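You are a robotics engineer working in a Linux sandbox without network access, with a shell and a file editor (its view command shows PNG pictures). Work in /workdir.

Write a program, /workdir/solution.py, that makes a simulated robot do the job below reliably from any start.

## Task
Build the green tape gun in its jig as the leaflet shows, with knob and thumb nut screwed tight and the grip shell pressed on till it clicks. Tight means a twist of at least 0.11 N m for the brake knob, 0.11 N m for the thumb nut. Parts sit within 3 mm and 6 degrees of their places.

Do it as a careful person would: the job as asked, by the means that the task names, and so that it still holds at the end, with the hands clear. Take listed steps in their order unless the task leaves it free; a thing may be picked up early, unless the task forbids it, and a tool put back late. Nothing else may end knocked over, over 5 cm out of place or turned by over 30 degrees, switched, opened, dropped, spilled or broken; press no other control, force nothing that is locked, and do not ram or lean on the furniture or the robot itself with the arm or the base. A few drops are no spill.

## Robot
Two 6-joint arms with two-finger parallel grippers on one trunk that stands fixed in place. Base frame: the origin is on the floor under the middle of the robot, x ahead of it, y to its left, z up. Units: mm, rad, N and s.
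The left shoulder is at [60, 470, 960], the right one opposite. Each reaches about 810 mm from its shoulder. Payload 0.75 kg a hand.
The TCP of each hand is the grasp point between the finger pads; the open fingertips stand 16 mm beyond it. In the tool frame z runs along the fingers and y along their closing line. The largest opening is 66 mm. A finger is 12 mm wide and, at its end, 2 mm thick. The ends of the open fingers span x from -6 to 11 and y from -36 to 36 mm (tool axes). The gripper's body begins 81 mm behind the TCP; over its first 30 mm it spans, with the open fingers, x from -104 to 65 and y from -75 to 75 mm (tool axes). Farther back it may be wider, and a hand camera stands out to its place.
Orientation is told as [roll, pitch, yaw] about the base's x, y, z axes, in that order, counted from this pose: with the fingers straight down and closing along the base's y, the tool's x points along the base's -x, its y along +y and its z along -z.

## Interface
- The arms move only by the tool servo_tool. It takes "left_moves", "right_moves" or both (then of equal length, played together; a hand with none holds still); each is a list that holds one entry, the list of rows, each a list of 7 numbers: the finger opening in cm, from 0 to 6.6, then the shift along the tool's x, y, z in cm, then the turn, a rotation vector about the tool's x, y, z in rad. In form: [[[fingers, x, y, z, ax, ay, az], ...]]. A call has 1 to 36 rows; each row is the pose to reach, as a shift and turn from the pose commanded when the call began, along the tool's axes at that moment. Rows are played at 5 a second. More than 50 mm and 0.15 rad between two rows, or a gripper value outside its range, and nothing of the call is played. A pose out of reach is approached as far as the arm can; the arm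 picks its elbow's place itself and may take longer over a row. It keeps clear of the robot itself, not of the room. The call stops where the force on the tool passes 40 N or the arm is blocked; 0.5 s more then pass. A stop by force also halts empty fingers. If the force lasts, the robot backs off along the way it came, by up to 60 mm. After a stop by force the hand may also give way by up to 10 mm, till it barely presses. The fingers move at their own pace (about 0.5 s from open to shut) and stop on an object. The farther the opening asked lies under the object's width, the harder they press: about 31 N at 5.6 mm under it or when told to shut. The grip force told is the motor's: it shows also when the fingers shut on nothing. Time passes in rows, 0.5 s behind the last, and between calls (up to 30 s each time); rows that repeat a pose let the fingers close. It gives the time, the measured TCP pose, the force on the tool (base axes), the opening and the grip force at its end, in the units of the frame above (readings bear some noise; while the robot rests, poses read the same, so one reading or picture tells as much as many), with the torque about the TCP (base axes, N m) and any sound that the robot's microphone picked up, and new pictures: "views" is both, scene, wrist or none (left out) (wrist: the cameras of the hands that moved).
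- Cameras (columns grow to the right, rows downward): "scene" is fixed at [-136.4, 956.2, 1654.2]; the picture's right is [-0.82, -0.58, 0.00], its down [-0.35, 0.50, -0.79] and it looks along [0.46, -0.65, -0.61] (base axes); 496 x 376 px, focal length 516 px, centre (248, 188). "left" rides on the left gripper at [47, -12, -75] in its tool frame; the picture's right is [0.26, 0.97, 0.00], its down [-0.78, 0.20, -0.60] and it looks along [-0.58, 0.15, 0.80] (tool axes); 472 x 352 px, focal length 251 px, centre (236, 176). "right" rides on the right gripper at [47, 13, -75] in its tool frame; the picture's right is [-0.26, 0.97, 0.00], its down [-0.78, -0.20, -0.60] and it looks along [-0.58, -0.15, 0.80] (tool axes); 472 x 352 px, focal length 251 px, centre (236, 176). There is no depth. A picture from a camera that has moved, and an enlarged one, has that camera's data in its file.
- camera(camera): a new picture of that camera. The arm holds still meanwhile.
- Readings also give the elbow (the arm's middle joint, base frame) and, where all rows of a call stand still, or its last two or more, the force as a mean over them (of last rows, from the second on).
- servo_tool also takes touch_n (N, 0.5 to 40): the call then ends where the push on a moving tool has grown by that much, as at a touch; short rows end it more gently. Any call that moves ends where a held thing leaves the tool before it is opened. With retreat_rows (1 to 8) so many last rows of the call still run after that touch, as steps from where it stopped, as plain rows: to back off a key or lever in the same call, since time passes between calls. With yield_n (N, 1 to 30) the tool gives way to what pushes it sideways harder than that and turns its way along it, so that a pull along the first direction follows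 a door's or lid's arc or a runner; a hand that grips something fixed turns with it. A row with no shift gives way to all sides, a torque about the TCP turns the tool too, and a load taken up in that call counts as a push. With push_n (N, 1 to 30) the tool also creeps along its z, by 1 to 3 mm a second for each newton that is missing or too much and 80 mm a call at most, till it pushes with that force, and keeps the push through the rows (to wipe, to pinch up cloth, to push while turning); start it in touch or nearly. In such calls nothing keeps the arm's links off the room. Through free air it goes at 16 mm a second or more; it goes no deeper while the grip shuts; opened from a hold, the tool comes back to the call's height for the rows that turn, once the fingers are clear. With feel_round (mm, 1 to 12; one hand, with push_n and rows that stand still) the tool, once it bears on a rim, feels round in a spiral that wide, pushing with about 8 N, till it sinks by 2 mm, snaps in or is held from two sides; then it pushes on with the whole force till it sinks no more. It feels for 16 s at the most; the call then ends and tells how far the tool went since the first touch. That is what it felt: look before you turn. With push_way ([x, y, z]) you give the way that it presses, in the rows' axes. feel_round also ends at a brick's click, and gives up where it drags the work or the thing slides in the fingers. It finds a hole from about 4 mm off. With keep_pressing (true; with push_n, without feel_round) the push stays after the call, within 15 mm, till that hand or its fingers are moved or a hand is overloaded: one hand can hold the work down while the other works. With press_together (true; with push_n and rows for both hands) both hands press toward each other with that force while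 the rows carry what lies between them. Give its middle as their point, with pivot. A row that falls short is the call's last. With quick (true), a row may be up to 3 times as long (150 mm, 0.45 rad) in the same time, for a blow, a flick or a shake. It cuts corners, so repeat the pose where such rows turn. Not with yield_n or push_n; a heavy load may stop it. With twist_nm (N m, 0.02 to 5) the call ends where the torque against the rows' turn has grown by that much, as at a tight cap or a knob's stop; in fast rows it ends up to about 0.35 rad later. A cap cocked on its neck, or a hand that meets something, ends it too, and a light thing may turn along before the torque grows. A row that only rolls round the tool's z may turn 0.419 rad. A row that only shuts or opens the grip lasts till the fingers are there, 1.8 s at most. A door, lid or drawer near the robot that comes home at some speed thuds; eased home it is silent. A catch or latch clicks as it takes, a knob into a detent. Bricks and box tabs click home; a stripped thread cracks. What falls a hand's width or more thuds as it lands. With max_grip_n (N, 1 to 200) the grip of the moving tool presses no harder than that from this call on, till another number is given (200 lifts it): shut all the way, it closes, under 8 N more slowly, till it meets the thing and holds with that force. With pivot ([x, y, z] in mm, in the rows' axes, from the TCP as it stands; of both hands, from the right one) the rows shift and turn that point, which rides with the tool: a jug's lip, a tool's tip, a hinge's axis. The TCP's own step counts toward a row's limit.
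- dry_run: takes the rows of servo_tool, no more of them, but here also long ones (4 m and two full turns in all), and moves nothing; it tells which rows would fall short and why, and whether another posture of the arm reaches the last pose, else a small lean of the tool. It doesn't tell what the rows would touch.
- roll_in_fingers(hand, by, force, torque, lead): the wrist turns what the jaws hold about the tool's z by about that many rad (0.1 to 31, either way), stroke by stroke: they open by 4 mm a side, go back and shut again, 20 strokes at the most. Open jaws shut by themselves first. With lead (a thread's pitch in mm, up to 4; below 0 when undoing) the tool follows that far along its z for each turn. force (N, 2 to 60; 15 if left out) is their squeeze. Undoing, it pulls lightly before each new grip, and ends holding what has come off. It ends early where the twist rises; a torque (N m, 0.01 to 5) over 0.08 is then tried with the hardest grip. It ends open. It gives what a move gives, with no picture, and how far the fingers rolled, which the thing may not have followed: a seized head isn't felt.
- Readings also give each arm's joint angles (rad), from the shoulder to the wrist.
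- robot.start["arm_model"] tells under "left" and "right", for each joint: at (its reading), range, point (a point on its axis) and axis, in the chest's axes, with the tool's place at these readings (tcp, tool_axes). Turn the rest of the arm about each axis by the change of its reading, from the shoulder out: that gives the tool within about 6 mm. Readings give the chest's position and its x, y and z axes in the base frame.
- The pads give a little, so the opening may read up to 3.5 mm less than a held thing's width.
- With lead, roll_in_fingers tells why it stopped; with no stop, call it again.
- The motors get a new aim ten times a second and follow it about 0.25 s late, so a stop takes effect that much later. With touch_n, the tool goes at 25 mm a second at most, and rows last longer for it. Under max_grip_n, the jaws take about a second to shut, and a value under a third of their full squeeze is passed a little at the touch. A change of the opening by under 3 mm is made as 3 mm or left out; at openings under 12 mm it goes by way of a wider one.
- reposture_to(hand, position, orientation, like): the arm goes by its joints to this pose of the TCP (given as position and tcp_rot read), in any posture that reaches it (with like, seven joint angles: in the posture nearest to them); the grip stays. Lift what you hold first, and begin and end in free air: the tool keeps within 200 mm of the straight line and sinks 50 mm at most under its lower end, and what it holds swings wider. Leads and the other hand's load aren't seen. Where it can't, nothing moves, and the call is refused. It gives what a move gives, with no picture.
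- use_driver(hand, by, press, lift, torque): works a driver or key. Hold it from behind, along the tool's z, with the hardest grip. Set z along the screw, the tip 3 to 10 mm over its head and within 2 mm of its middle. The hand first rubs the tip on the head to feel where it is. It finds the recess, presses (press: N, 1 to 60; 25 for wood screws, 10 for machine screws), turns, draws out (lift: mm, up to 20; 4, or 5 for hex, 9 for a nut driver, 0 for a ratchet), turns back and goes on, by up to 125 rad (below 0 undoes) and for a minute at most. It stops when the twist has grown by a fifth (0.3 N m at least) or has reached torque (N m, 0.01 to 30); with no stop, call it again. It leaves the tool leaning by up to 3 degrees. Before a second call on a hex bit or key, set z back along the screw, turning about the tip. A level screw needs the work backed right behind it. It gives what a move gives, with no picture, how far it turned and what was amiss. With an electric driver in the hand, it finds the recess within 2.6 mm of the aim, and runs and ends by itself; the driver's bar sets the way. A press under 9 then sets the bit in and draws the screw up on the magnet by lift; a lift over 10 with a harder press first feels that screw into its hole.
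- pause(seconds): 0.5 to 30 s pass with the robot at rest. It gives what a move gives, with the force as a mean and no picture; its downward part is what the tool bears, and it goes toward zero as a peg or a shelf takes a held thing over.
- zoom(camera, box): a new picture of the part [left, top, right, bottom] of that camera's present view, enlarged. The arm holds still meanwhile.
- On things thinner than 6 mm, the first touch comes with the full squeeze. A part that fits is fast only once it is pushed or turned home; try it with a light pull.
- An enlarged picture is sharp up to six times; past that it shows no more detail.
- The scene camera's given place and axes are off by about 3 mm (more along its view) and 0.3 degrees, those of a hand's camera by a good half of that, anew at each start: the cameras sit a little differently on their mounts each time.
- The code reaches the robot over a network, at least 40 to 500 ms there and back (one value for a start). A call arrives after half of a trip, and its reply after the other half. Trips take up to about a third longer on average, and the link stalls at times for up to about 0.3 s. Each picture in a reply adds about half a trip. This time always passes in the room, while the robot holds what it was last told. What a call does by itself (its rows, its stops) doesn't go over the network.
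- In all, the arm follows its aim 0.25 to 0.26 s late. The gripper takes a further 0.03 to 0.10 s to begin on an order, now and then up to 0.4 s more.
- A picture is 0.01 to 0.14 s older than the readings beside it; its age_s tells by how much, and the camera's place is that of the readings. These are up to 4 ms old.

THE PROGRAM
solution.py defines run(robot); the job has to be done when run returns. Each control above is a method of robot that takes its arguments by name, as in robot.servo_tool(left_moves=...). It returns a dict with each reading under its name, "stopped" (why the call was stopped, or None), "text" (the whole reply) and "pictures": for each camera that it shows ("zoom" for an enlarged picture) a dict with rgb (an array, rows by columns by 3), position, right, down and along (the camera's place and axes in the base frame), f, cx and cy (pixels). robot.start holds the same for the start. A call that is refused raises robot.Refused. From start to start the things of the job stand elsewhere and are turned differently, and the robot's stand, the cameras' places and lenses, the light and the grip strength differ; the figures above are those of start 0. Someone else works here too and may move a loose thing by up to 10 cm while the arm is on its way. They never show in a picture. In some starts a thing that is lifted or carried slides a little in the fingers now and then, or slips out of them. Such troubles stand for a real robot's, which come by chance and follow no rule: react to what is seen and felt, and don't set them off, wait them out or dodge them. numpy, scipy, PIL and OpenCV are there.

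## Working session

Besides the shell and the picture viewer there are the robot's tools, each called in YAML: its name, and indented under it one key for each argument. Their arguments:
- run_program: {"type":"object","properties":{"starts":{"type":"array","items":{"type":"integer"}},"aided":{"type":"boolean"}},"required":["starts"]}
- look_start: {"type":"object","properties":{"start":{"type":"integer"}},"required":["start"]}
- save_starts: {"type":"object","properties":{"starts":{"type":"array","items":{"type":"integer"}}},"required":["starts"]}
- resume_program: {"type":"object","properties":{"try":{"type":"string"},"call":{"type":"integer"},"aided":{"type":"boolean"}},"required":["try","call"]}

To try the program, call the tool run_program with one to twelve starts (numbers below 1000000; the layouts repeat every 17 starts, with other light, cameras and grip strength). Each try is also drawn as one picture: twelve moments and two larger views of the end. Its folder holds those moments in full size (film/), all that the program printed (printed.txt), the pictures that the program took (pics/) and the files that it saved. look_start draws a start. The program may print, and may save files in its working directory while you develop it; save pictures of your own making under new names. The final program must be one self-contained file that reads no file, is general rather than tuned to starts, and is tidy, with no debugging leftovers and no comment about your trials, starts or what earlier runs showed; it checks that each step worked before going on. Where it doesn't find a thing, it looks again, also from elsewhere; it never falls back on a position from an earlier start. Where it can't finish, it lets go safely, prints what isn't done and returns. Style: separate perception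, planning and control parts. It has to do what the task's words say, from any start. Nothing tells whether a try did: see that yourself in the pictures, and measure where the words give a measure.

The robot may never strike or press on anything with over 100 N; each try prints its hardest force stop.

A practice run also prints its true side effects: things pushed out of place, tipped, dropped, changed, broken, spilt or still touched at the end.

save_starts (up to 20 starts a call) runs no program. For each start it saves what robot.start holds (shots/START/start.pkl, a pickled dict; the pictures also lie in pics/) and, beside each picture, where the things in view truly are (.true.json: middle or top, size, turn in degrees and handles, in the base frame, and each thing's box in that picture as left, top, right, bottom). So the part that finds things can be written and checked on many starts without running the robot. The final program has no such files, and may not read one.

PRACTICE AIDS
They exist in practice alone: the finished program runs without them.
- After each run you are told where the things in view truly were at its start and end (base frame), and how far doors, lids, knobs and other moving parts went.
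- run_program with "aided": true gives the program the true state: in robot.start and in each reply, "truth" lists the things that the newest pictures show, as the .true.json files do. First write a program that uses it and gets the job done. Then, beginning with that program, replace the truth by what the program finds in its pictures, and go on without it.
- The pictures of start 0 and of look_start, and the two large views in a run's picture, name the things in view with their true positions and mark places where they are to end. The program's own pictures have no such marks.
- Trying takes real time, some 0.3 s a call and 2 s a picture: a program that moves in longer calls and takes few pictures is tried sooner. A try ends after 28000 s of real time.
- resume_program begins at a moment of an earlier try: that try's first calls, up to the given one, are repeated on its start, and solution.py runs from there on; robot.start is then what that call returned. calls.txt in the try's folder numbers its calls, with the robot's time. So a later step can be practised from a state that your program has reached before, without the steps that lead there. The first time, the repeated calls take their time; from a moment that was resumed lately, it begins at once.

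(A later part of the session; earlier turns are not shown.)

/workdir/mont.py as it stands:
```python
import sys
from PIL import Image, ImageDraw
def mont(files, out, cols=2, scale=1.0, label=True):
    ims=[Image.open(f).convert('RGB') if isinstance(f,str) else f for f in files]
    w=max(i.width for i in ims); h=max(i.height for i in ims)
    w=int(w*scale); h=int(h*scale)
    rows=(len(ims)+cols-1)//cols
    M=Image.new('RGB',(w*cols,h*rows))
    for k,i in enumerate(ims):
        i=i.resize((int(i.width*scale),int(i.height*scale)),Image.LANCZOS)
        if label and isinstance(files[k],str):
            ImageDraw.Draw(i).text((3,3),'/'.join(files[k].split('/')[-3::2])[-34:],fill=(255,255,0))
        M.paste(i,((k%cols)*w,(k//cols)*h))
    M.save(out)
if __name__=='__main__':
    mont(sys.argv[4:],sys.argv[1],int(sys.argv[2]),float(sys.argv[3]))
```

```bash
cd /workdir; cat > kin0.py <<'EOF'
import numpy as np
from scipy.spatial.transform import Rotation as Rot
R0=np.diag([-1.,1,-1])
def pose(r,h):
    T=np.eye(4); T[:3,:3]=Rot.from_euler('xyz',r[h+'_tcp_rot']).as_matrix()@R0; T[:3,3]=r[h+'_position']; return T
J=[0,1,3,4,5,6]
class Chain:
    def __init__(s,start,h):
        m=start['arm_model'][h]
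        s.at=np.array(m['at'])[J]; s.p=np.array(m['point'])[J]+start['chest position']; a=np.array(m['axis'])[J]; s.a=a/np.linalg.norm(a,axis=1)[:,None]
        s.T=np.eye(4); s.T[:3,:3]=Rot.from_matrix(np.array(m['tool_axes']).T).as_matrix(); s.T[:3,3]=np.array(m['tcp'])+start['chest position']
    def fk(s,q,jac=False):
        M=np.eye(4); A=[];P=[]
        for i in range(6):
            A.append(M[:3,:3]@s.a[i]); P.append(M[:3,:3]@s.p[i]+M[:3,3])
            R=Rot.from_rotvec(s.a[i]*(q[i]-s.at[i])).as_matrix(); E=np.eye(4); E[:3,:3]=R; E[:3,3]=s.p[i]-R@s.p[i]; M=M@E
        T=M@s.T
        if not jac: return T
        A=np.array(A);P=np.array(P)
        return T,np.vstack([np.cross(A,T[:3,3]-P).T,A.T])
    def ik(s,T,q):
        q=np.array(q,float)
        for i in range(20):
            F,Jm=s.fk(q,True)
            e=np.r_[T[:3,3]-F[:3,3],Rot.from_matrix(T[:3,:3]@F[:3,:3].T).as_rotvec()]
            dq=np.linalg.solve(Jm,e); q+=np.clip(dq,-.3,.3)
            if abs(dq).max()<1e-7:break
        return q
EOF
python3 - <<'EOF'
import pickle, numpy as np
from kin0 import *
np.set_printoptions(precision=1,suppress=True,linewidth=200)
L=pickle.load(open('runs/003_start0/log.pkl','rb'))
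st=pickle.load(open('shots/0/start.pkl','rb'))
c=Chain(st,'left')
C=pose(st,'left')
for name,k,r in L:
    if name!='servo_tool': continue
    row=np.array(k['left_moves'][0][-1]); D=np.eye(4); D[:3,3]=row[1:4]*10; D[:3,:3]=Rot.from_rotvec(row[4:]).as_matrix()
    C=C@D
    q=np.array(r['left_joint angles'])[J]
    P=pose(r,'left')
    qm=c.ik(P,q); qc=c.ik(C,q)
    print(r['clock'],'fkerr',c.fk(q)[:3,3]-P[:3,3],'meas-cmd',P[:3,3]-C[:3,3],'qc',(qc-np.round(qc,1))*1e3,'dq',(qm-qc)*1e3)
print(L[-1][2]['text'][:300]); print(L[6][2]['text'], L[6][2]['taken'])
EOF
```

```text
2.6 fkerr [-0.   0.3 -0.2] meas-cmd [-1.4  0.8 -1. ] qc [ -1.6  -7.8 -43.1  -0.   -6.8 -13.3] dq [-1.2 -0.1  3.6  4.   3.6  3.9]
3.7 fkerr [0.3 0.  0.1] meas-cmd [-1.3  0.7 -0.7] qc [ -0.4  -7.8 -46.6  -4.  -10.4 -17.2] dq [-2.7  0.4  1.8  8.   5.  -0.4]
4.8 fkerr [0.1 0.3 0.2] meas-cmd [-0.3 -0.2 -0.6] qc [  1.1  -8.2 -44.8  -8.1 -11.8 -12.9] dq [-3.9  4.3 -5.7 12.2  6.6 -4.4]
5.8 fkerr [ 0.5 -0.2  0. ] meas-cmd [ 0.8 -1.  -1.2] qc [  2.2 -12.1 -37.4 -12.2 -13.3  -8.8] dq [-1.9  6.2 -7.1  7.1  1.  -2.8]
6.9 fkerr [ 0.3 -0.   0.4] meas-cmd [ 1.  -1.9 -2.8] qc [  0.3 -14.  -36.   -7.1  -7.8 -10.5] dq [-0.   8.6 -6.   5.1 -4.5 -0.6]
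8.0 fkerr [ 0.2 -0.2  0.2] meas-cmd [-0.5 -2.3 -5.7] qc [ -1.6 -16.4 -37.2  -5.1  -2.2 -12.6] dq [ 1.4 10.8 -0.   7.1 -7.6 -1.6]
10.4 fkerr [ 0.1 -0.1  0.4] meas-cmd [ -3.3  -3.2 -12.2] qc [-38.3  -8.1  -8.6  49.9  45.9  11.4] dq [ 7.4 25.1 -8.7  1.9 10.7  3.9]
11.4 fkerr [-0.2 -0.2 -0.2] meas-cmd [ -2.4  -4.3 -12.5] qc [-43.5 -20.1  -1.3 -37.7  27.2  -1.3] dq [  6.8  27.6 -10.   11.2   4.7  -2.8]
12.5 fkerr [ 0.3  0.2 -0. ] meas-cmd [ -2.2  -3.3 -12.4] qc [-42.8 -22.6  -0.  -48.   33.1   6.3] dq [  3.3  25.1  -4.2  25.5  -2.2 -16.4]
13.6 fkerr [ 0.2  0.2 -0.4] meas-cmd [ -3.1  -0.5 -13.2] qc [-39.3 -20.1  -5.8  38.   40.1  19.5] dq [ -0.   22.    1.2  24.    2.2 -17.8]
14.7 fkerr [-0.2 -0.1  0.1] meas-cmd [ -3.8   1.9 -13.5] qc [-36.  -17.  -11.2  39.   35.6  21.4] dq [ -2.7  18.7   5.1  22.6   8.4 -16.4]
15.8 fkerr [-0.4 -0.1 -0.4] meas-cmd [-2.2  1.1 -9.6] qc [-33.3 -13.7 -15.1  40.4  29.4  20. ] dq [ -3.2  14.1   2.7  24.8   4.3 -21.1]
17.0 fkerr [-0.5  0.2 -0.7] meas-cmd [-2.2  0.7 -8.7] qc [-34.5 -11.3 -19.4  41.9  31.3  17.7] dq [ -1.4  11.8   5.6  17.3  -1.6 -12. ]
17.8 fkerr [-0.1 -0.  -0.5] meas-cmd [-3.1  0.4 -8.2] qc [-35.7  -8.9 -23.7  43.4  33.2  15.5] dq [ -0.6   9.3   8.1  20.7  -1.4 -18.5]
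18.7 fkerr [-0.1  0.1 -0.3] meas-cmd [-3.9  0.1 -7.8] qc [-36.8  -6.4 -28.   44.9  35.1  13.2] dq [  1.4   7.2  10.4  15.   -1.8 -10.1]
19.6 fkerr [-0.3  0.1 -0.6] meas-cmd [-3.8 -0.7 -5.9] qc [-38.   -4.  -32.4  46.3  37.1  11. ] dq [  1.9   4.2  10.5  19.3  -3.8 -15.9]
20.5 fkerr [-0.3 -0.1 -0.5] meas-cmd [-3.4 -1.5 -3.7] qc [-39.2  -1.5 -36.7  47.8  39.    8.8] dq [  2.6   2.1   7.2  19.6  -1.4 -16.2]
21.3 fkerr [-0.2 -0.7  0. ] meas-cmd [-4.1 -1.4 -3.4] qc [-40.3   1.  -41.   49.2  40.9   6.6] dq [  3.2  -0.3  10.3  18.7  -2.  -15. ]
22.2 fkerr [-0.5  0.2 -0.6] meas-cmd [-3.7 -1.6 -2. ] qc [-41.5   3.4 -45.4 -49.3  42.8   4.4] dq [  3.1  -1.9   8.4  18.8  -0.5 -15. ]
23.1 fkerr [-0.3 -0.1  0.1] meas-cmd [-3.2 -1.5 -0.6] qc [-42.7   5.9 -49.7 -47.9  44.7   2.3] dq [  2.2  -4.4   9.8  21.   -4.2 -17.7]
23.9 fkerr [0.  0.3 0.3] meas-cmd [-4.1 -1.6 -0.5] qc [-43.8   8.4  45.9 -46.6  46.7   0.1] dq [  3.2  -6.6  12.6  19.3  -4.1 -15.3]
24.8 fkerr [-0.1  0.4  0.1] meas-cmd [-3.3 -1.5  0.1] qc [-45.   10.9  41.5 -45.2  48.6  -2. ] dq [  2.1  -5.9   9.8  20.7  -2.7 -17.4]
25.7 fkerr [-0.1  0.5 -0.6] meas-cmd [-2.  -1.7 -0.7] qc [-43.8   8.4  45.9 -46.6  46.7   0.1] dq [  1.6  -0.6   2.5  18.    1.  -13.7]
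26.6 fkerr [-0.1  0.4 -0.6] meas-cmd [-1.  -1.5 -0.7] qc [-42.7   5.9 -49.7 -47.9  44.7   2.3] dq [  0.3   1.5  -0.6  19.5   1.2 -14.5]
27.4 fkerr [-0.1  0.4 -0.5] meas-cmd [-0.  -1.5 -0.8] qc [-41.5   3.4 -45.4 -49.3  42.8   4.4] dq [ -0.9   4.1  -4.9  20.9   2.9 -16.6]
28.3 fkerr [0.3 0.1 0.1] meas-cmd [ 0.7 -1.1 -1.7] qc [-40.4   0.9 -41.   49.3  40.9   6.6] dq [ -2.1   6.6  -5.9  21.7   1.4 -17.6]
29.2 fkerr [ 0.3  0.2 -0.1] meas-cmd [ 1.  -0.6 -2.6] qc [-39.2  -1.6 -36.7  47.8  39.    8.7] dq [ -3.    9.3  -8.5  20.1   5.3 -14.5]
30.1 fkerr [-0.6  0.1 -0.7] meas-cmd [ 0.4 -0.1 -5.1] qc [-38.   -4.  -32.3  46.4  37.1  10.9] dq [ -3.4  11.8  -4.9  22.4   2.2 -17.9]
30.9 fkerr [ 0.1  0.4 -0.5] meas-cmd [-0.2 -0.2 -6.4] qc [-36.9  -6.5 -28.   44.9  35.2  13.2] dq [-1.6 13.6 -4.9 14.1  4.  -7.3]
31.8 fkerr [ 0.2 -0.3  0.7] meas-cmd [-0.2 -0.1 -7.5] qc [-35.7  -8.9 -23.7  43.5  33.3  15.4] dq [ -2.2  15.8  -5.5  17.6   4.5 -12.8]
32.7 fkerr [0.2 0.3 0.3] meas-cmd [-0.4  0.1 -8.9] qc [-34.5 -11.4 -19.4  42.   31.4  17.6] dq [ -2.8  17.6  -3.7  21.1   2.1 -16.5]
33.5 fkerr [-0.   0.1 -0. ] meas-cmd [ 0.1 -0.4 -9.1] qc [-33.4 -13.8 -15.1  40.4  29.5  19.9] dq [ -2.5  19.9  -7.   20.7   3.  -15.8]
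34.4 fkerr [ 0.3 -0.1 -0.1] meas-cmd [-0.7 -0.8 -9.9] qc [-35.2 -15.4 -12.4  43.2  28.4  15.9] dq [-0.5 20.4 -5.7 16.3  3.1 -9.5]
35.3 fkerr [ 0.1  0.1 -0.1] meas-cmd [ -1.3  -1.5 -11.2] qc [-37.1 -16.9  -9.7  46.   27.3  11.9] dq [  0.5  22.8  -5.8  20.2   3.  -15.6]
36.2 fkerr [-0.   0.1  0.5] meas-cmd [ -1.6  -2.6 -11.3] qc [-38.9 -18.5  -7.   48.8  26.2   7.8] dq [  2.8  23.4  -5.5  18.    0.  -13.4]
37.0 fkerr [0.  0.1 0.4] meas-cmd [ -1.7  -3.7 -11.2] qc [-40.8 -20.   -4.3 -48.4  25.2   3.7] dq [  4.   24.8  -8.2  21.3   1.6 -17. ]
37.9 fkerr [-0.  -0.3  0.3] meas-cmd [ -1.5  -3.6 -11.4] qc [-42.7 -21.6  -1.6 -45.6  24.1  -0.4] dq [  3.7  26.  -10.5  21.1   4.7 -17.1]
38.8 fkerr [0.4 0.2 0.4] meas-cmd [ -2.9  -3.2 -11.3] qc [-44.5 -23.1   1.1 -42.7  23.1  -4.5] dq [  4.9  22.3  -5.3  17.6   5.  -12.3]
39.7 fkerr [-0.2 -0.1 -0.3] meas-cmd [ -2.9  -3.2 -12. ] qc [-46.4 -24.7   3.7 -39.9  22.1  -8.6] dq [ 5.6 23.5 -4.6 13.1  3.  -6.8]
40.5 fkerr [-0.2 -0.3  0.4] meas-cmd [ -2.9  -2.9 -12.7] qc [-48.3 -26.2   6.4 -37.   21.  -12.8] dq [ 5.  24.2 -3.1 14.2  0.8 -8.3]
41.4 fkerr [-0.1  0.3 -0.2] meas-cmd [ -2.7  -2.4 -12.5] qc [ 49.8 -27.7   9.  -34.1  20.  -17. ] dq [  3.9  23.8  -2.7  15.7   1.  -10.7]
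42.3 fkerr [-0.1 -0.1 -0.3] meas-cmd [ -2.2  -2.9 -12.2] qc [ 48.  -29.2  11.6 -31.1  19.  -21.2] dq [  4.2  24.7  -4.6  15.7  -0.1 -10.4]
43.1 fkerr [-0.2  0.  -0.5] meas-cmd [ -2.1  -2.  -12. ] qc [ 49.8 -27.7   9.  -34.1  20.  -17. ] dq [  2.4  23.2  -2.9  18.3  -0.3 -14.3]
44.0 fkerr [-0.1 -0.2  0.6] meas-cmd [ -2.1  -0.9 -12. ] qc [-48.3 -26.2   6.4 -37.   21.  -12.8] dq [ -0.1  21.4  -0.1  24.   -0.9 -19.9]
44.9 fkerr [-0.  -0.2  0.5] meas-cmd [ -2.    0.3 -11.9] qc [-46.4 -24.7   3.8 -39.9  22.   -8.6] dq [ -1.9  19.7   2.6  23.5  -1.9 -17.6]
45.8 fkerr [-0.2 -0.1 -0. ] meas-cmd [ -2.1   1.7 -11.8] qc [-44.5 -23.1   1.1 -42.7  23.1  -4.5] dq [ -3.6  17.6   4.9  21.6  -0.3 -16.5]
46.6 fkerr [0.3 0.1 0.2] meas-cmd [ -2.5   2.1 -11.7] qc [-42.6 -21.6  -1.5 -45.6  24.1  -0.3] dq [ -3.9  15.8   7.5  22.2  -1.2 -17.2]
47.5 fkerr [-0.5 -0.2 -0.3] meas-cmd [ -2.8   1.8 -11.2] qc [-40.8 -20.1  -4.2 -48.4  25.1   3.8] dq [ -3.6  14.2   9.4  25.2  -3.3 -21.2]
48.4 fkerr [-0.1 -0.4  0.2] meas-cmd [ -2.7   2.6 -10.9] qc [-38.9 -18.5  -6.9  48.8  26.2   7.9] dq [ -5.2  12.7  10.8  27.4  -3.2 -24.5]
49.3 fkerr [-0.2 -0.5 -0.2] meas-cmd [-2.5  2.1 -9.3] qc [-37.  -17.   -9.5  46.   27.2  11.9] dq [ -4.1  10.4  10.   23.7  -3.3 -20.2]
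50.1 fkerr [-0.3  0.1 -0.5] meas-cmd [-2.3  2.7 -8.8] qc [-35.2 -15.4 -12.2  43.2  28.3  16. ] dq [ -5.4   9.1  10.3  25.5  -2.3 -22.8]
51.0 fkerr [ 0.1  0.1 -0.3] meas-cmd [-2.2  3.3 -8.3] qc [-33.3 -13.9 -14.9  40.4  29.4  20. ] dq [ -6.2   7.   12.9  24.8  -4.9 -22.8]
51.9 fkerr [ 0.2  0.1 -0.2] meas-cmd [-2.2  2.2 -8.2] qc [-33.3 -15.5 -15.9  40.2  32.   20.3] dq [ -3.7   8.2  10.8  18.4  -5.3 -13.2]
52.8 fkerr [ 0.1 -0.4  0.6] meas-cmd [-2.2  1.6 -8.5] qc [-33.3 -17.1 -16.9  39.9  34.6  20.6] dq [ -3.1  10.    8.5  19.9  -3.6 -15.8]
53.6 fkerr [-0.2 -0.2  0.1] meas-cmd [-2.5  1.7 -9.5] qc [-33.3 -18.8 -17.9  39.7  37.2  20.9] dq [ -3.1  11.2   9.2  20.6  -3.5 -15.6]
54.5 fkerr [0.3 0.3 0.5] meas-cmd [-2.1  0.8 -9.6] qc [-33.3 -20.4 -18.9  39.4  39.8  21.1] dq [ -2.1  12.7   8.4  21.3  -7.1 -16.2]
55.4 fkerr [0.2 0.5 0.3] meas-cmd [ -2.4   0.9 -10.8] qc [-33.2 -22.  -19.9  39.2  42.4  21.4] dq [ -1.5  14.8   7.5  17.2  -4.5 -12. ]
56.2 fkerr [-0.  -0.   0.3] meas-cmd [ -2.5   0.9 -11.6] qc [-33.2 -23.6 -20.9  38.9  45.   21.7] dq [ -1.4  15.9   8.7  17.2  -6.8 -11.9]
57.1 fkerr [-0.1 -0.2  0.1] meas-cmd [ -2.7   1.1 -12.7] qc [-33.2 -25.2 -21.9  38.7  47.7  22. ] dq [ -1.7  17.2   9.6  17.4  -7.  -12.4]
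58.0 fkerr [-0.3  0.1 -0.3] meas-cmd [ -2.9   1.1 -13.6] qc [-33.2 -26.8 -23.   38.5 -49.7  22.2] dq [ -1.6  18.8   9.5  17.9  -6.4 -12. ]
58.9 fkerr [-0.6  0.2 -0.8] meas-cmd [ -3.1   1.3 -14.6] qc [-33.2 -28.4 -24.   38.2 -47.1  22.5] dq [ -2.5  20.2   9.4  23.1  -4.6 -17.4]
59.7 fkerr [-0.2  0.  -0.4] meas-cmd [ -3.2   1.2 -15. ] qc [-33.2 -30.  -25.   38.  -44.5  22.8] dq [ -2.4  21.3   8.1  23.7  -2.4 -18.7]
60.6 fkerr [ 0.2 -0.3  1. ] meas-cmd [ -3.    1.1 -13.5] qc [-33.2 -28.4 -24.   38.2 -47.1  22.5] dq [ -2.7  19.6   5.4  25.    2.1 -20.8]
61.5 fkerr [ 0.  -0.1  0.6] meas-cmd [ -2.9   0.9 -12.1] qc [-33.2 -26.8 -23.   38.5 -49.7  22.2] dq [ -2.1  17.6   4.5  22.2   2.9 -17.8]
62.4 fkerr [-0.1 -0.1  0.3] meas-cmd [ -2.5   0.9 -10.6] qc [-33.2 -25.2 -22.   38.7  47.7  22. ] dq [ -2.4  16.    2.   22.3   6.  -18.1]
63.2 fkerr [-0.3  0.2  0. ] meas-cmd [-1.9  0.5 -9.1] qc [-33.2 -23.5 -21.   38.9  45.1  21.7] dq [ -1.5  14.5   0.7  16.8   4.6 -10.6]
64.1 fkerr [-0.4  0.3 -0.2] meas-cmd [-1.7  0.3 -7.8] qc [-33.3 -21.9 -20.   39.2  42.5  21.4] dq [ -1.4  12.6  -0.1  16.8   5.3 -10.5]
65.0 fkerr [-0.   0.  -0.5] meas-cmd [-1.3  0.1 -5.8] qc [-33.3 -20.3 -19.   39.4  39.9  21.1] dq [ -1.9   9.5  -0.2  19.7   3.5 -14.2]
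65.8 fkerr [0.  0.1 0.1] meas-cmd [-0.9 -0.2 -4.4] qc [-33.3 -18.7 -18.   39.7  37.2  20.8] dq [ -1.5   7.6  -0.3  17.9   1.5 -13.9]
66.7 fkerr [ 0.2 -0.1  0.2] meas-cmd [-0.8 -0.2 -3.3] qc [-33.3 -17.1 -17.   39.9  34.6  20.6] dq [ -1.4   5.8  -0.9  16.3   2.9 -11.5]
67.6 fkerr [ 0.3 -0.1  0.2] meas-cmd [-0.6 -0.4 -2.1] qc [-33.3 -15.5 -16.   40.2  32.   20.3] dq [ -1.2   4.1  -1.7  16.4   3.3 -11.4]
68.5 fkerr [ 0.1  0.1 -0. ] meas-cmd [-0.2 -0.6 -1. ] qc [-33.3 -13.9 -14.9  40.4  29.4  20. ] dq [ -1.6   2.6  -1.3  19.2   0.6 -15.1]
clock: 76.4
left_position: [543.2, 157.4, 891.6]
left_tcp_rot: [0.005, -0.639, -0.614]
left_contact_force: [1.0, 0.6, 0.6]
left_mean force: [0.52, -0.53, 0.3]
left_wrist_torque: [0.04, 0.0, -0.02]
left_grip_width: 66.1
left_finger_force: 0.1
left_joint angles: [0.565, 0.49, 0.0, 1.585, 0.058, 0.429,
taken 
```

```bash
cd /workdir; ls runs/003_start0/pics; python3 mont.py tmp/a.png 2 1.3 runs/003_start0/pics/00[1-9]*.png runs/003_start0/film/11*.png
```

```text
000_left.json
000_left.png
000_right.json
000_right.png
000_scene.json
000_scene.png
008_left.json
008_left.png
009_zoom.json
009_zoom.png
017_left.json
017_left.png
```

View /workdir/tmp/a.png

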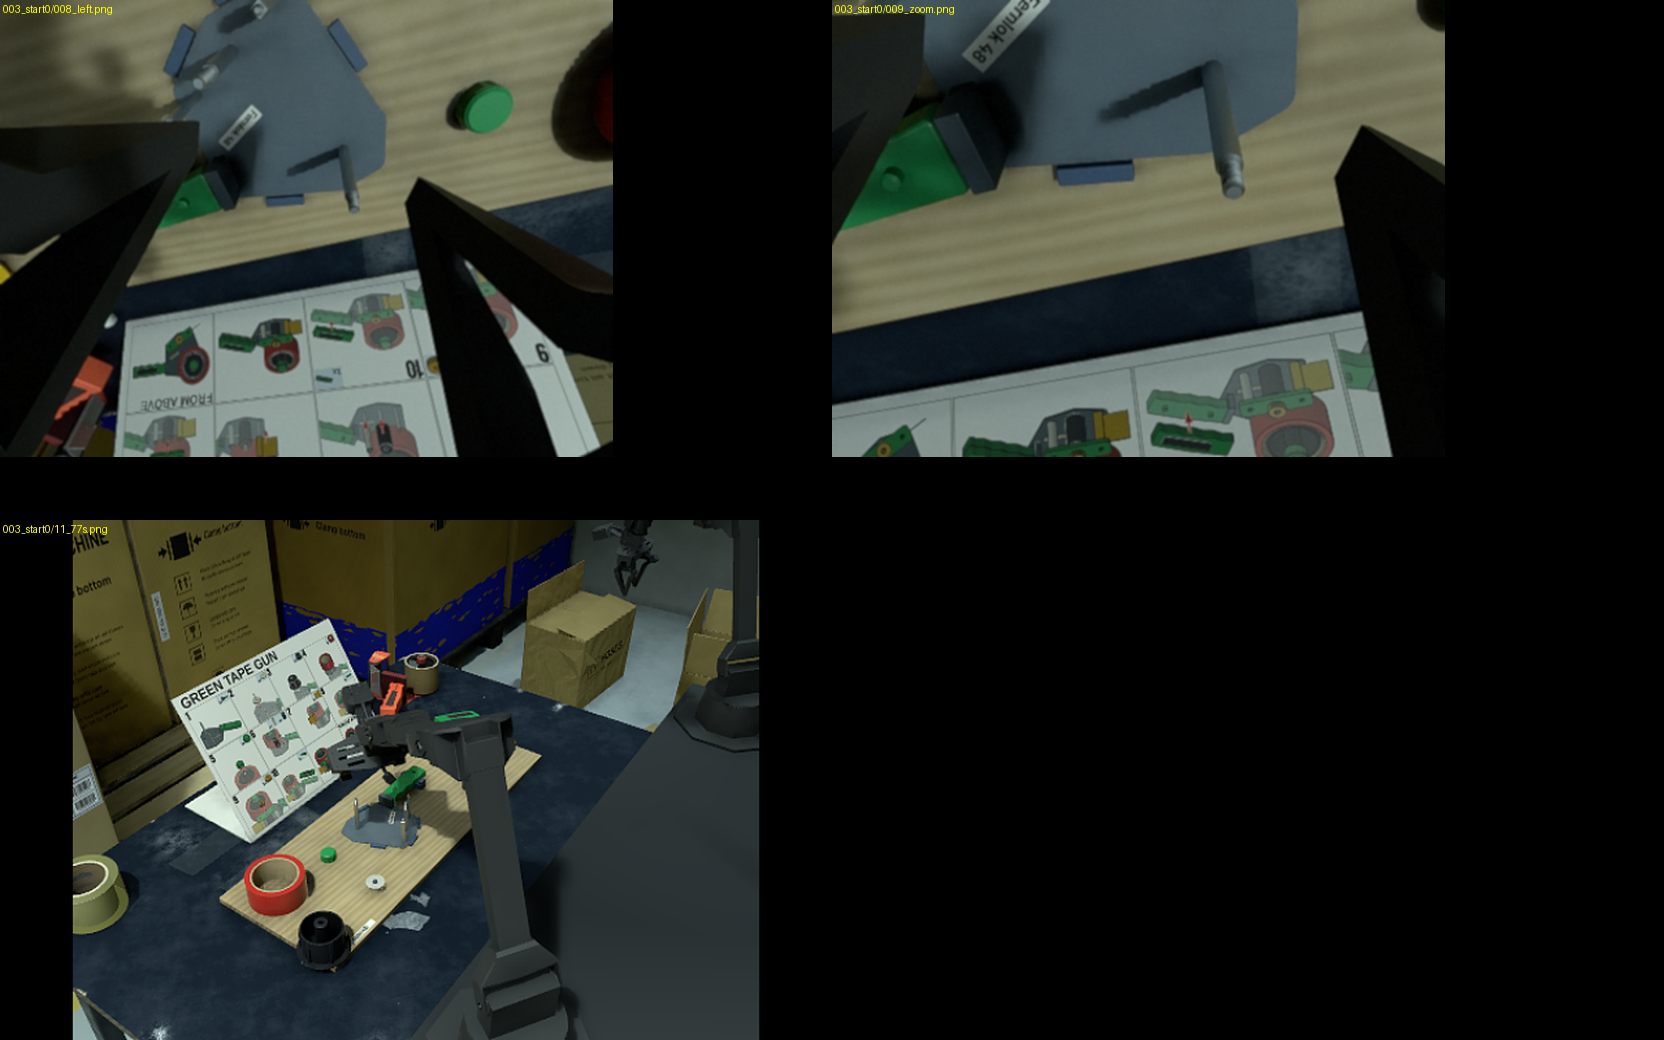

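```bash
cd /workdir; mkdir -p dev; cat > dev/k.py <<'EOF'
import numpy as np
from scipy.spatial.transform import Rotation as Rot
R0=np.diag([-1.,1,-1])
J=[0,1,3,4,5,6]
def T_(R=None,p=None):
    T=np.eye(4)
    if R is not None: T[:3,:3]=R
    if p is not None: T[:3,3]=p
    return T
inv=np.linalg.inv
def pose(r,h): return T_(Rot.from_euler('xyz',r[h+'_tcp_rot']).as_matrix()@R0,r[h+'_position'])
def rpy(T): return Rot.from_matrix(T[:3,:3]@R0).as_euler('xyz')
def campose(p):
    return T_(Rot.from_matrix(np.array([p['right'],p['down'],p['along']]).T).as_matrix(),p['position'])
def Rz(a): return Rot.from_euler('z',a).as_matrix()
def Ry(a): return Rot.from_euler('y',a).as_matrix()
def Rx(a): return Rot.from_euler('x',a).as_matrix()
L1,L2,L3,OFF=305.94,300.0,199.7,np.arctan2(60,300)
LO=np.array([-3.05,-1.81,0.035,-3.05,-1.83,-3.05]);HI=np.array([3.05,1.22,3.1,3.05,2.19,3.05])
def sg(h): return np.array([-1,1,1,-1,1,-1.]) if h=='left' else np.ones(6)
def sh(h): return np.array([60,470 if h=='left' else -470,960.])
def fk(h,q,frames=False):
    a=np.asarray(q)*sg(h)
    R1=Rz(a[0]); e=sh(h)+R1@Ry(a[1]+OFF)@[0,0,L1]
    R2=R1@Ry(a[1]+a[2]); w=e+R2@[0,0,L2]
    R=R2@Rz(a[3])@Ry(a[4])@Rz(a[5])
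    return T_(R,w+R@[0,0,L3])
def ik(h,T):
    w=T[:3,3]-T[:3,2]*L3-sh(h); d=np.linalg.norm(w)
    if d>L1+L2-2: return None
    az=np.arctan2(w[1],w[0]); el=np.arctan2(np.hypot(w[0],w[1]),w[2])
    a=np.arccos((L1**2+d*d-L2**2)/(2*L1*d)); b=np.arccos((L2**2+d*d-L1**2)/(2*L2*d))
    q2=el-a-OFF; q4=el+b-q2
    M=(Rz(az)@Ry(q2+q4)).T@T[:3,:3]
    e=Rot.from_matrix(M).as_euler('ZYZ')
    q=np.array([az,q2,q4,*e])*sg(h)
    return q if (q>LO).all() and (q<HI).all() else None
if __name__=='__main__':
    import pickle
    np.set_printoptions(precision=3,suppress=True)
    L=pickle.load(open('runs/003_start0/log.pkl','rb'))
    for r in (L[0][2],L[12][2]):
      for h in ('left','right'):
        q=np.array(r[h+'_joint angles'])[J]; print(q,ik(h,pose(r,h)), (inv(fk(h,q))@pose(r,h))[:3,3])
    for s in (0,3):
      st=pickle.load(open(f'shots/{s}/start.pkl','rb'))
      for h in ('left','right'): print((inv(pose(st,h))@campose(st['pictures'][h]))[:3])
EOF
python3 dev/k.py
```

```text
[ 0.597  0.691  1.063  0.003  1.395 -0.01 ] [ 0.597  0.69   1.063  0.004  1.396 -0.009] [-0.004 -0.292 -0.403]
[-0.681  0.412  1.325 -0.002  1.433 -0.677] [-0.68   0.412  1.325 -0.002  1.433 -0.676] [-0.427  0.554 -0.183]
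[ 0.562  0.501  1.595  0.059  0.443 -0.093] [ 0.561  0.5    1.596  0.062  0.443 -0.094] [ 0.     0.109 -0.246]
[-0.681  0.414  1.321 -0.002  1.435 -0.677] [-0.68   0.411  1.326 -0.001  1.432 -0.676] [-0.058  0.932 -0.227]
[[  0.256  -0.776  -0.576  48.493]
 [  0.967   0.205   0.152 -12.307]
 [  0.     -0.596   0.803 -74.115]]
[[ -0.255  -0.776  -0.576  46.985]
 [  0.967  -0.204  -0.153  12.871]
 [  0.001  -0.596   0.803 -75.343]]
[[  0.259  -0.775  -0.577  47.197]
 [  0.966   0.209   0.153 -11.666]
 [  0.001  -0.597   0.802 -74.565]]
[[ -0.254  -0.776  -0.578  47.2  ]
 [  0.967  -0.203  -0.152  12.533]
 [  0.001  -0.598   0.802 -75.315]]
```

```bash
cd /workdir; python3 - <<'EOF'
import pickle,sys; sys.path.insert(0,'dev')
from k import *
from PIL import Image
from mont import mont
np.set_printoptions(precision=2,suppress=True,linewidth=200)
ims=[]
for s in range(17):
    st=pickle.load(open(f'shots/{s}/start.pkl','rb'))
    o=[]
    for h in ('left','right'):
        M=inv(pose(st,h))@campose(st['pictures'][h]); o+= [M[:3,3],np.degrees(Rot.from_matrix(M[:3,:3]).as_rotvec())]
    if s<8: print(s,*o)
    if s<12:
        a=st['pictures']['left']['rgb']; a=(255*(a/255.)**0.6).astype('uint8')
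        ims.append(Image.fromarray(a[100:160,120:180]).resize((240,240),0)); ims.append(Image.fromarray(a[120:180,290:350]).resize((240,240),0))
mont(ims,'tmp/a.png',6,1)
EOF
```

```text
0 [ 48.49 -12.31 -74.12] [-31.12 -23.97  72.46] [ 46.98  12.87 -75.34] [-25.6  -33.38 100.75]
1 [ 46.16 -12.53 -74.73] [-31.15 -24.02  72.36] [ 47.74  12.44 -75.53] [-25.73 -33.42 100.68]
2 [ 46.75 -11.29 -74.49] [-31.21 -23.93  72.48] [ 46.91  12.08 -75.54] [-25.65 -33.3  100.87]
3 [ 47.2  -11.67 -74.56] [-31.14 -23.99  72.25] [ 47.2   12.53 -75.31] [-25.72 -33.42 100.66]
4 [ 47.93 -12.45 -74.63] [-31.24 -23.94  72.52] [ 46.7   12.58 -75.49] [-25.75 -33.26 100.84]
5 [ 46.39 -12.91 -74.26] [-31.09 -23.81  72.49] [ 47.4   12.43 -75.44] [-25.55 -33.27 100.84]
6 [ 48.1  -12.44 -74.9 ] [-31.09 -23.97  72.5 ] [ 46.74  13.04 -75.34] [-25.56 -33.37 100.81]
7 [ 48.07 -13.69 -74.52] [-31.09 -24.05  72.48] [ 47.13  12.87 -75.32] [-25.53 -33.4  100.83]
```

View /workdir/tmp/a.png

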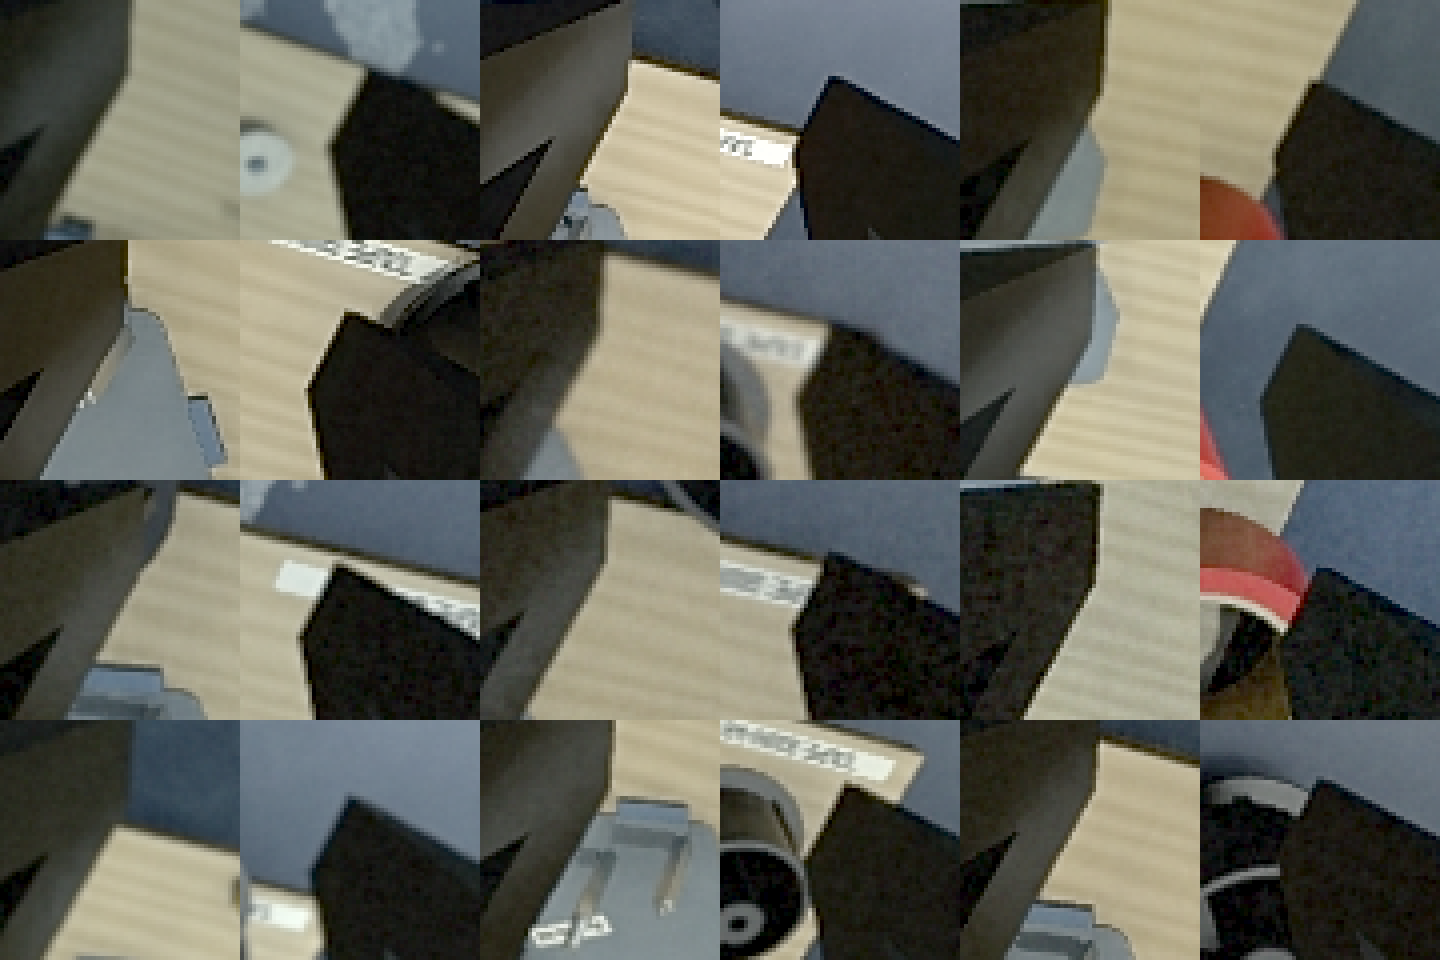

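```bash
cd /workdir; cat > dev/dv.py <<'EOF'
import numpy as np, pickle, time
from k import *
CAM={'left':T_(Rot.from_rotvec([-31.14,-23.97,72.45],degrees=True).as_matrix(),[47.2,-12.4,-74.6]),
     'right':T_(Rot.from_rotvec([-25.64,-33.36,100.78],degrees=True).as_matrix(),[47.1,12.6,-75.4])}
class Dev:
    def __init__(s,robot):
        s.robot=robot; s.r=robot.start; s.log=[]; s.truth={}
        s.note(robot.start)
    def note(s,r):
        for t in r.get('truth',[]): s.truth[t['name']]=t
    def call(s,name,tag=None,**k):
        r=getattr(s.robot,name)(**k); s.note(r)
        if 'left_position' in r: s.r=r
        s.log.append(dict(name=name,k=k,r=r,tag=tag,state={a:b for a,b in s.r.items() if a not in('pictures','truth','text','arm_model')}))
        return r
    def rel(s,h,D,grip=6.6,step=35,extra=1,**k):
        t=D[:3,3]; w=Rot.from_matrix(D[:3,:3]).as_rotvec()
        n=int(max(1,np.ceil(np.linalg.norm(t)/step),np.ceil(np.linalg.norm(w)/0.13)))
        rows=[[grip,*(t*i/n/10),*(w*i/n)] for i in list(range(1,n+1))+[n]*extra]
        return s.call('servo_tool',**{h+'_moves':[[[float(x) for x in r] for r in rows]]},**k)
    def goto(s,h,T,n=1,**k):
        for i in range(n): r=s.rel(h,inv(pose(s.r,h))@T,**k)
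        return r
    def repost(s,h,T):
        q=ik(h,T); like=[q[0],q[1],0.,*q[2:]]
        return s.call('reposture_to',hand=h,position=[float(x) for x in T[:3,3]],orientation=[float(x) for x in rpy(T)],like=[float(x) for x in like])
    def save(s,f='log.pkl'):
        pickle.dump(dict(start=s.robot.start,log=s.log,truth=s.truth),open(f,'wb'))
def tool(p,az,tilt,roll=0):
    return T_(Rz(np.radians(az))@Ry(-np.radians(tilt))@R0@Rz(np.radians(roll)),p)
def lookpose(h,target,az,tilt,d,px=(236,125),roll=0):
    T=tool([0,0,0],az,tilt,roll); C=T@CAM[h]; ray=np.array([(px[0]-236)/250.8,(px[1]-176)/250.8,1]); ray/=np.linalg.norm(ray)
    T[:3,3]=np.array(target)-C[:3,3]-C[:3,:3]@ray*d
    return T
EOF
cat > solution.py <<'EOF'
import sys; sys.path.insert(0,'/workdir/dev')
from dv import *
import json,glob
def run(robot):
    D=Dev(robot)
    for h in ('left','right'):
        D.repost(h,tool([330,330 if h=='left' else -330,1050],0,0)); D.call('camera',camera=h)
    D.call('camera',camera='scene')
    b=np.array(D.truth['tape gun board']['centre'])
    todo=[(n,np.array(t['centre']),np.linalg.norm(t['size'])/2) for n,t in D.truth.items() if 'size' in t and n not in('tape gun board','tape gun leaflet','tape gun frame','clear tape roll')]
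    f=np.array(D.truth['tape gun frame']['centre'])
    todo+=[('frameA',f+[0,55,-15],85),('frameB',f+[15,-65,-25],70),('posts',f+[-50,60,0],50),('axle',f+[35,75,0],45)]
    for h in ('left','right'):
      for n,c,rad in sorted(todo,key=lambda t:-t[1][1]):
        if (c[1]>0)!=(h=='left') and n not in('frameA','frameB','posts','axle'): continue
        az0=np.degrees(np.arctan2(c[1]-sh(h)[1],c[0]-sh(h)[0]))
        for daz,tilt in ((-50,15),(0,-20),(50,15),(0,30)):
            for d in (190,220,260,300):
                T=lookpose(h,c,az0+daz,tilt,d)
                if ik(h,T) is not None and T[2,3]>875 and T[0,3]<b[0]+110 and (T@CAM[h])[2,3]>890: break
            else: continue
            try: D.repost(h,T)
            except robot.Refused as e: print('ref',e); continue
            D.call('pause',seconds=0.5)
            D.call('camera',camera=h,tag=n)
            m=250.8*rad/d+14
            D.call('zoom',camera=h,box=[int(236-m),int(max(0,125-m)),int(236+m),int(125+m)],tag=n)
      D.repost(h,tool([330,330 if h=='left' else -330,1050],0,0))
    D.save()
EOF
```

```text
(no output)
```

run_program:
  starts: [1,8]
  aided: true

```text
start 1: the program ran to its end; ended at 163 s after 187 calls; force stops 0; side effects: none; picture: runs/004_start1/film.png
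truly, at the start (base frame, mm): felt washer middle [480.0, 125.0, 765.0], turned -90.0 degrees; tape hub middle [379.0, 100.0, 770.0], turned -76.0 degrees; red tape roll middle [692.0, 273.0, 774.0], turned -171.0 degrees; rubber roller middle [492.0, -235.0, 780.0], turned -96.0 degrees; guide roller middle [557.0, -212.0, 780.0], turned -115.0 degrees; tape wiper middle [528.0, -381.0, 759.0], turned -111.0 degrees; cheek plate middle [580.0, -305.0, 765.0], turned -90.0 degrees; brake knob middle [575.0, 109.0, 762.0], turned -15.0 degrees; thumb nut middle [393.0, -13.0, 746.0], turned -29.0 degrees; grip shell middle [692.0, -360.0, 759.0], turned 102.0 degrees; tape gun frame middle [564.0, -61.0, 793.0], turned -90.0 degrees; tape gun board middle [555.0, -50.0, 757.0], turned -90.0 degrees
truly, at the end (base frame, mm): tape hub middle [379.0, 100.0, 770.0], turned -76.0 degrees; red tape roll middle [692.0, 273.0, 774.0], turned -171.0 degrees; rubber roller middle [492.0, -235.0, 780.0], turned -96.0 degrees; guide roller middle [557.0, -212.0, 780.0], turned -115.0 degrees; tape wiper middle [528.0, -381.0, 759.0], turned -111.0 degrees; cheek plate middle [580.0, -305.0, 765.0], turned -90.0 degrees; brake knob middle [575.0, 109.0, 762.0], turned -15.0 degrees; grip shell middle [692.0, -360.0, 759.0], turned 102.0 degrees
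truly, parts that move: orange gun brake knob turns from 0 (shut) to 180 (open) degrees: 0 at the start, 0 to 0 on the way, 0 at the end; orange gun hub turns from 0 (shut) to 360 (open) degrees: -0 at the start, -0 to -0 on the way, -0 at the end; orange gun tape guide turns from 0 (shut) to 38 (open) degrees: -0.2 at the start, -0.2 to -0.2 on the way, -0.2 at the end; orange gun roller turns from 0 (shut) to 360 (open) degrees: -0 at the start, -0 to -0 on the way, -0 at the end; orange gun wiper turns from -20 (shut) to 50 (open) degrees: 0 at the start, 0 to 0 on the way, 0 at the end

start 8: the program ran to its end; ended at 221 s after 219 calls; force stops 0; side effects: none; picture: runs/004_start8/film.png
truly, at the start (base frame, mm): felt washer middle [430.0, 275.0, 765.0], turned -90.0 degrees; tape hub middle [403.0, 435.0, 784.0], turned -72.0 degrees; red tape roll middle [548.0, 427.0, 778.0], turned -137.0 degrees; rubber roller middle [593.0, -64.0, 780.0], turned 73.0 degrees; guide roller middle [552.0, -80.0, 780.0], turned 14.0 degrees; tape wiper middle [454.0, -229.0, 761.0], turned -85.0 degrees; cheek plate middle [530.0, -155.0, 765.0], turned -90.0 degrees; brake knob middle [510.0, 278.0, 762.0], turned -90.0 degrees; thumb nut middle [384.0, 157.0, 760.0], turned -69.0 degrees; grip shell middle [632.0, -229.0, 761.0], turned 131.0 degrees; tape gun frame middle [514.0, 89.0, 793.0], turned -90.0 degrees; tape gun board middle [505.0, 100.0, 757.0], turned -90.0 degrees; clear tape roll middle [723.0, 481.0, 776.0], turned -96.0 degrees
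truly, at the end (base frame, mm): felt washer middle [430.0, 275.0, 765.0], turned -90.0 degrees; tape hub middle [403.0, 435.0, 784.0], turned -72.0 degrees; red tape roll middle [548.0, 427.0, 778.0], turned -137.0 degrees; rubber roller middle [593.0, -64.0, 780.0], turned 73.0 degrees; guide roller middle [552.0, -80.0, 780.0], turned 14.0 degrees; tape wiper middle [454.0, -229.0, 761.0], turned -85.0 degrees; cheek plate middle [530.0, -155.0, 765.0], turned -90.0 degrees; brake knob middle [510.0, 278.0, 762.0], turned -90.0 degrees; thumb nut middle [384.0, 157.0, 760.0], turned -69.0 degrees; grip shell middle [632.0, -229.0, 761.0], turned 131.0 degrees; tape gun board middle [505.0, 100.0, 757.0], turned -90.0 degrees; tape gun frame middle [514.0, 89.0, 793.0], turned -90.0 degrees
truly, parts that move: first clear tape length turns from 0 (shut) to 140 (open) degrees: -0 at the start, -0 to -0 on the way, -0 at the end; orange gun tape guide turns from 0 (shut) to 38 (open) degrees: -0.2 at the start, -0.2 to -0.2 on the way, -0.2 at the end; orange gun brake knob turns from 0 (shut) to 180 (open) degrees: 0 at the start, 0 to 0 on the way, 0 at the end; orange gun hub turns from 0 (shut) to 360 (open) degrees: -0 at the start, -0 to -0 on the way, -0 at the end; orange gun roller turns from 0 (shut) to 360 (open) degrees: -0 at the start, -0 to -0 on the way, -0 at the end
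```

```bash
cd /workdir; ls runs; cat runs/00[45]*/printed.txt; tail -n 3 runs/00[45]*/calls.txt
```

```text
002_start0
003_start0
004_start1
004_start8
==> runs/004_start1/calls.txt <==
185 160.6 s camera
186 160.8 s zoom
187 163.0 s reposture_to

==> runs/004_start8/calls.txt <==
217 218.5 s camera
218 218.8 s zoom
219 221.1 s reposture_to
```

```bash
cd /workdir; cat > dev/ld.py <<'EOF'
import pickle,sys,numpy as np
sys.path.insert(0,'/workdir'); sys.path.insert(0,'/workdir/dev')
from k import *
from PIL import Image
from mont import mont
np.set_printoptions(precision=2,suppress=True,linewidth=200)
def pics(run):
    d=pickle.load(open(f'/workdir/runs/{run}/log.pkl','rb')); out=[]
    for i,e in enumerate(d['log']):
        for n,p in e['r'].get('pictures',{}).items():
            out.append(dict(p,tag=e['tag'],kind=e['name'],cam=e['k'].get('camera',n),state=e['state'],i=i))
    return out,d
def gam(a,g=0.7): return (255*(a/255.)**g).astype('uint8')
EOF
python3 - <<'EOF'
import sys; sys.path.insert(0,'dev')
from ld import *
P,d=pics('004_start1')
Z=[p for p in P if p['kind']=='zoom']
print([(i,p['tag']) for i,p in enumerate(Z)])
sel=[p for p in Z if p['tag'] in('frameA','frameB','posts','axle')]
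mont([Image.fromarray(p['rgb']) for p in sel[:12]],'tmp/a.png',4,0.85)
sel=[p for p in Z if p['tag'] in('tape hub','tape wiper','grip shell','thumb nut')]
mont([Image.fromarray(gam(p['rgb'])) for p in sel[:16]],'tmp/b.png',4,0.85)
EOF
```

```text
[(0, 'red tape roll'), (1, 'red tape roll'), (2, 'felt washer'), (3, 'felt washer'), (4, 'felt washer'), (5, 'brake knob'), (6, 'brake knob'), (7, 'brake knob'), (8, 'tape hub'), (9, 'tape hub'), (10, 'tape hub'), (11, 'tape hub'), (12, 'axle'), (13, 'posts'), (14, 'posts'), (15, 'frameA'), (16, 'frameB'), (17, 'axle'), (18, 'posts'), (19, 'posts'), (20, 'frameA'), (21, 'frameA'), (22, 'thumb nut'), (23, 'thumb nut'), (24, 'thumb nut'), (25, 'frameB'), (26, 'frameB'), (27, 'frameB'), (28, 'guide roller'), (29, 'guide roller'), (30, 'guide roller'), (31, 'rubber roller'), (32, 'rubber roller'), (33, 'rubber roller'), (34, 'rubber roller'), (35, 'cheek plate'), (36, 'cheek plate'), (37, 'cheek plate'), (38, 'grip shell'), (39, 'grip shell'), (40, 'grip shell'), (41, 'tape wiper'), (42, 'tape wiper'), (43, 'tape wiper'), (44, 'tape wiper')]
```

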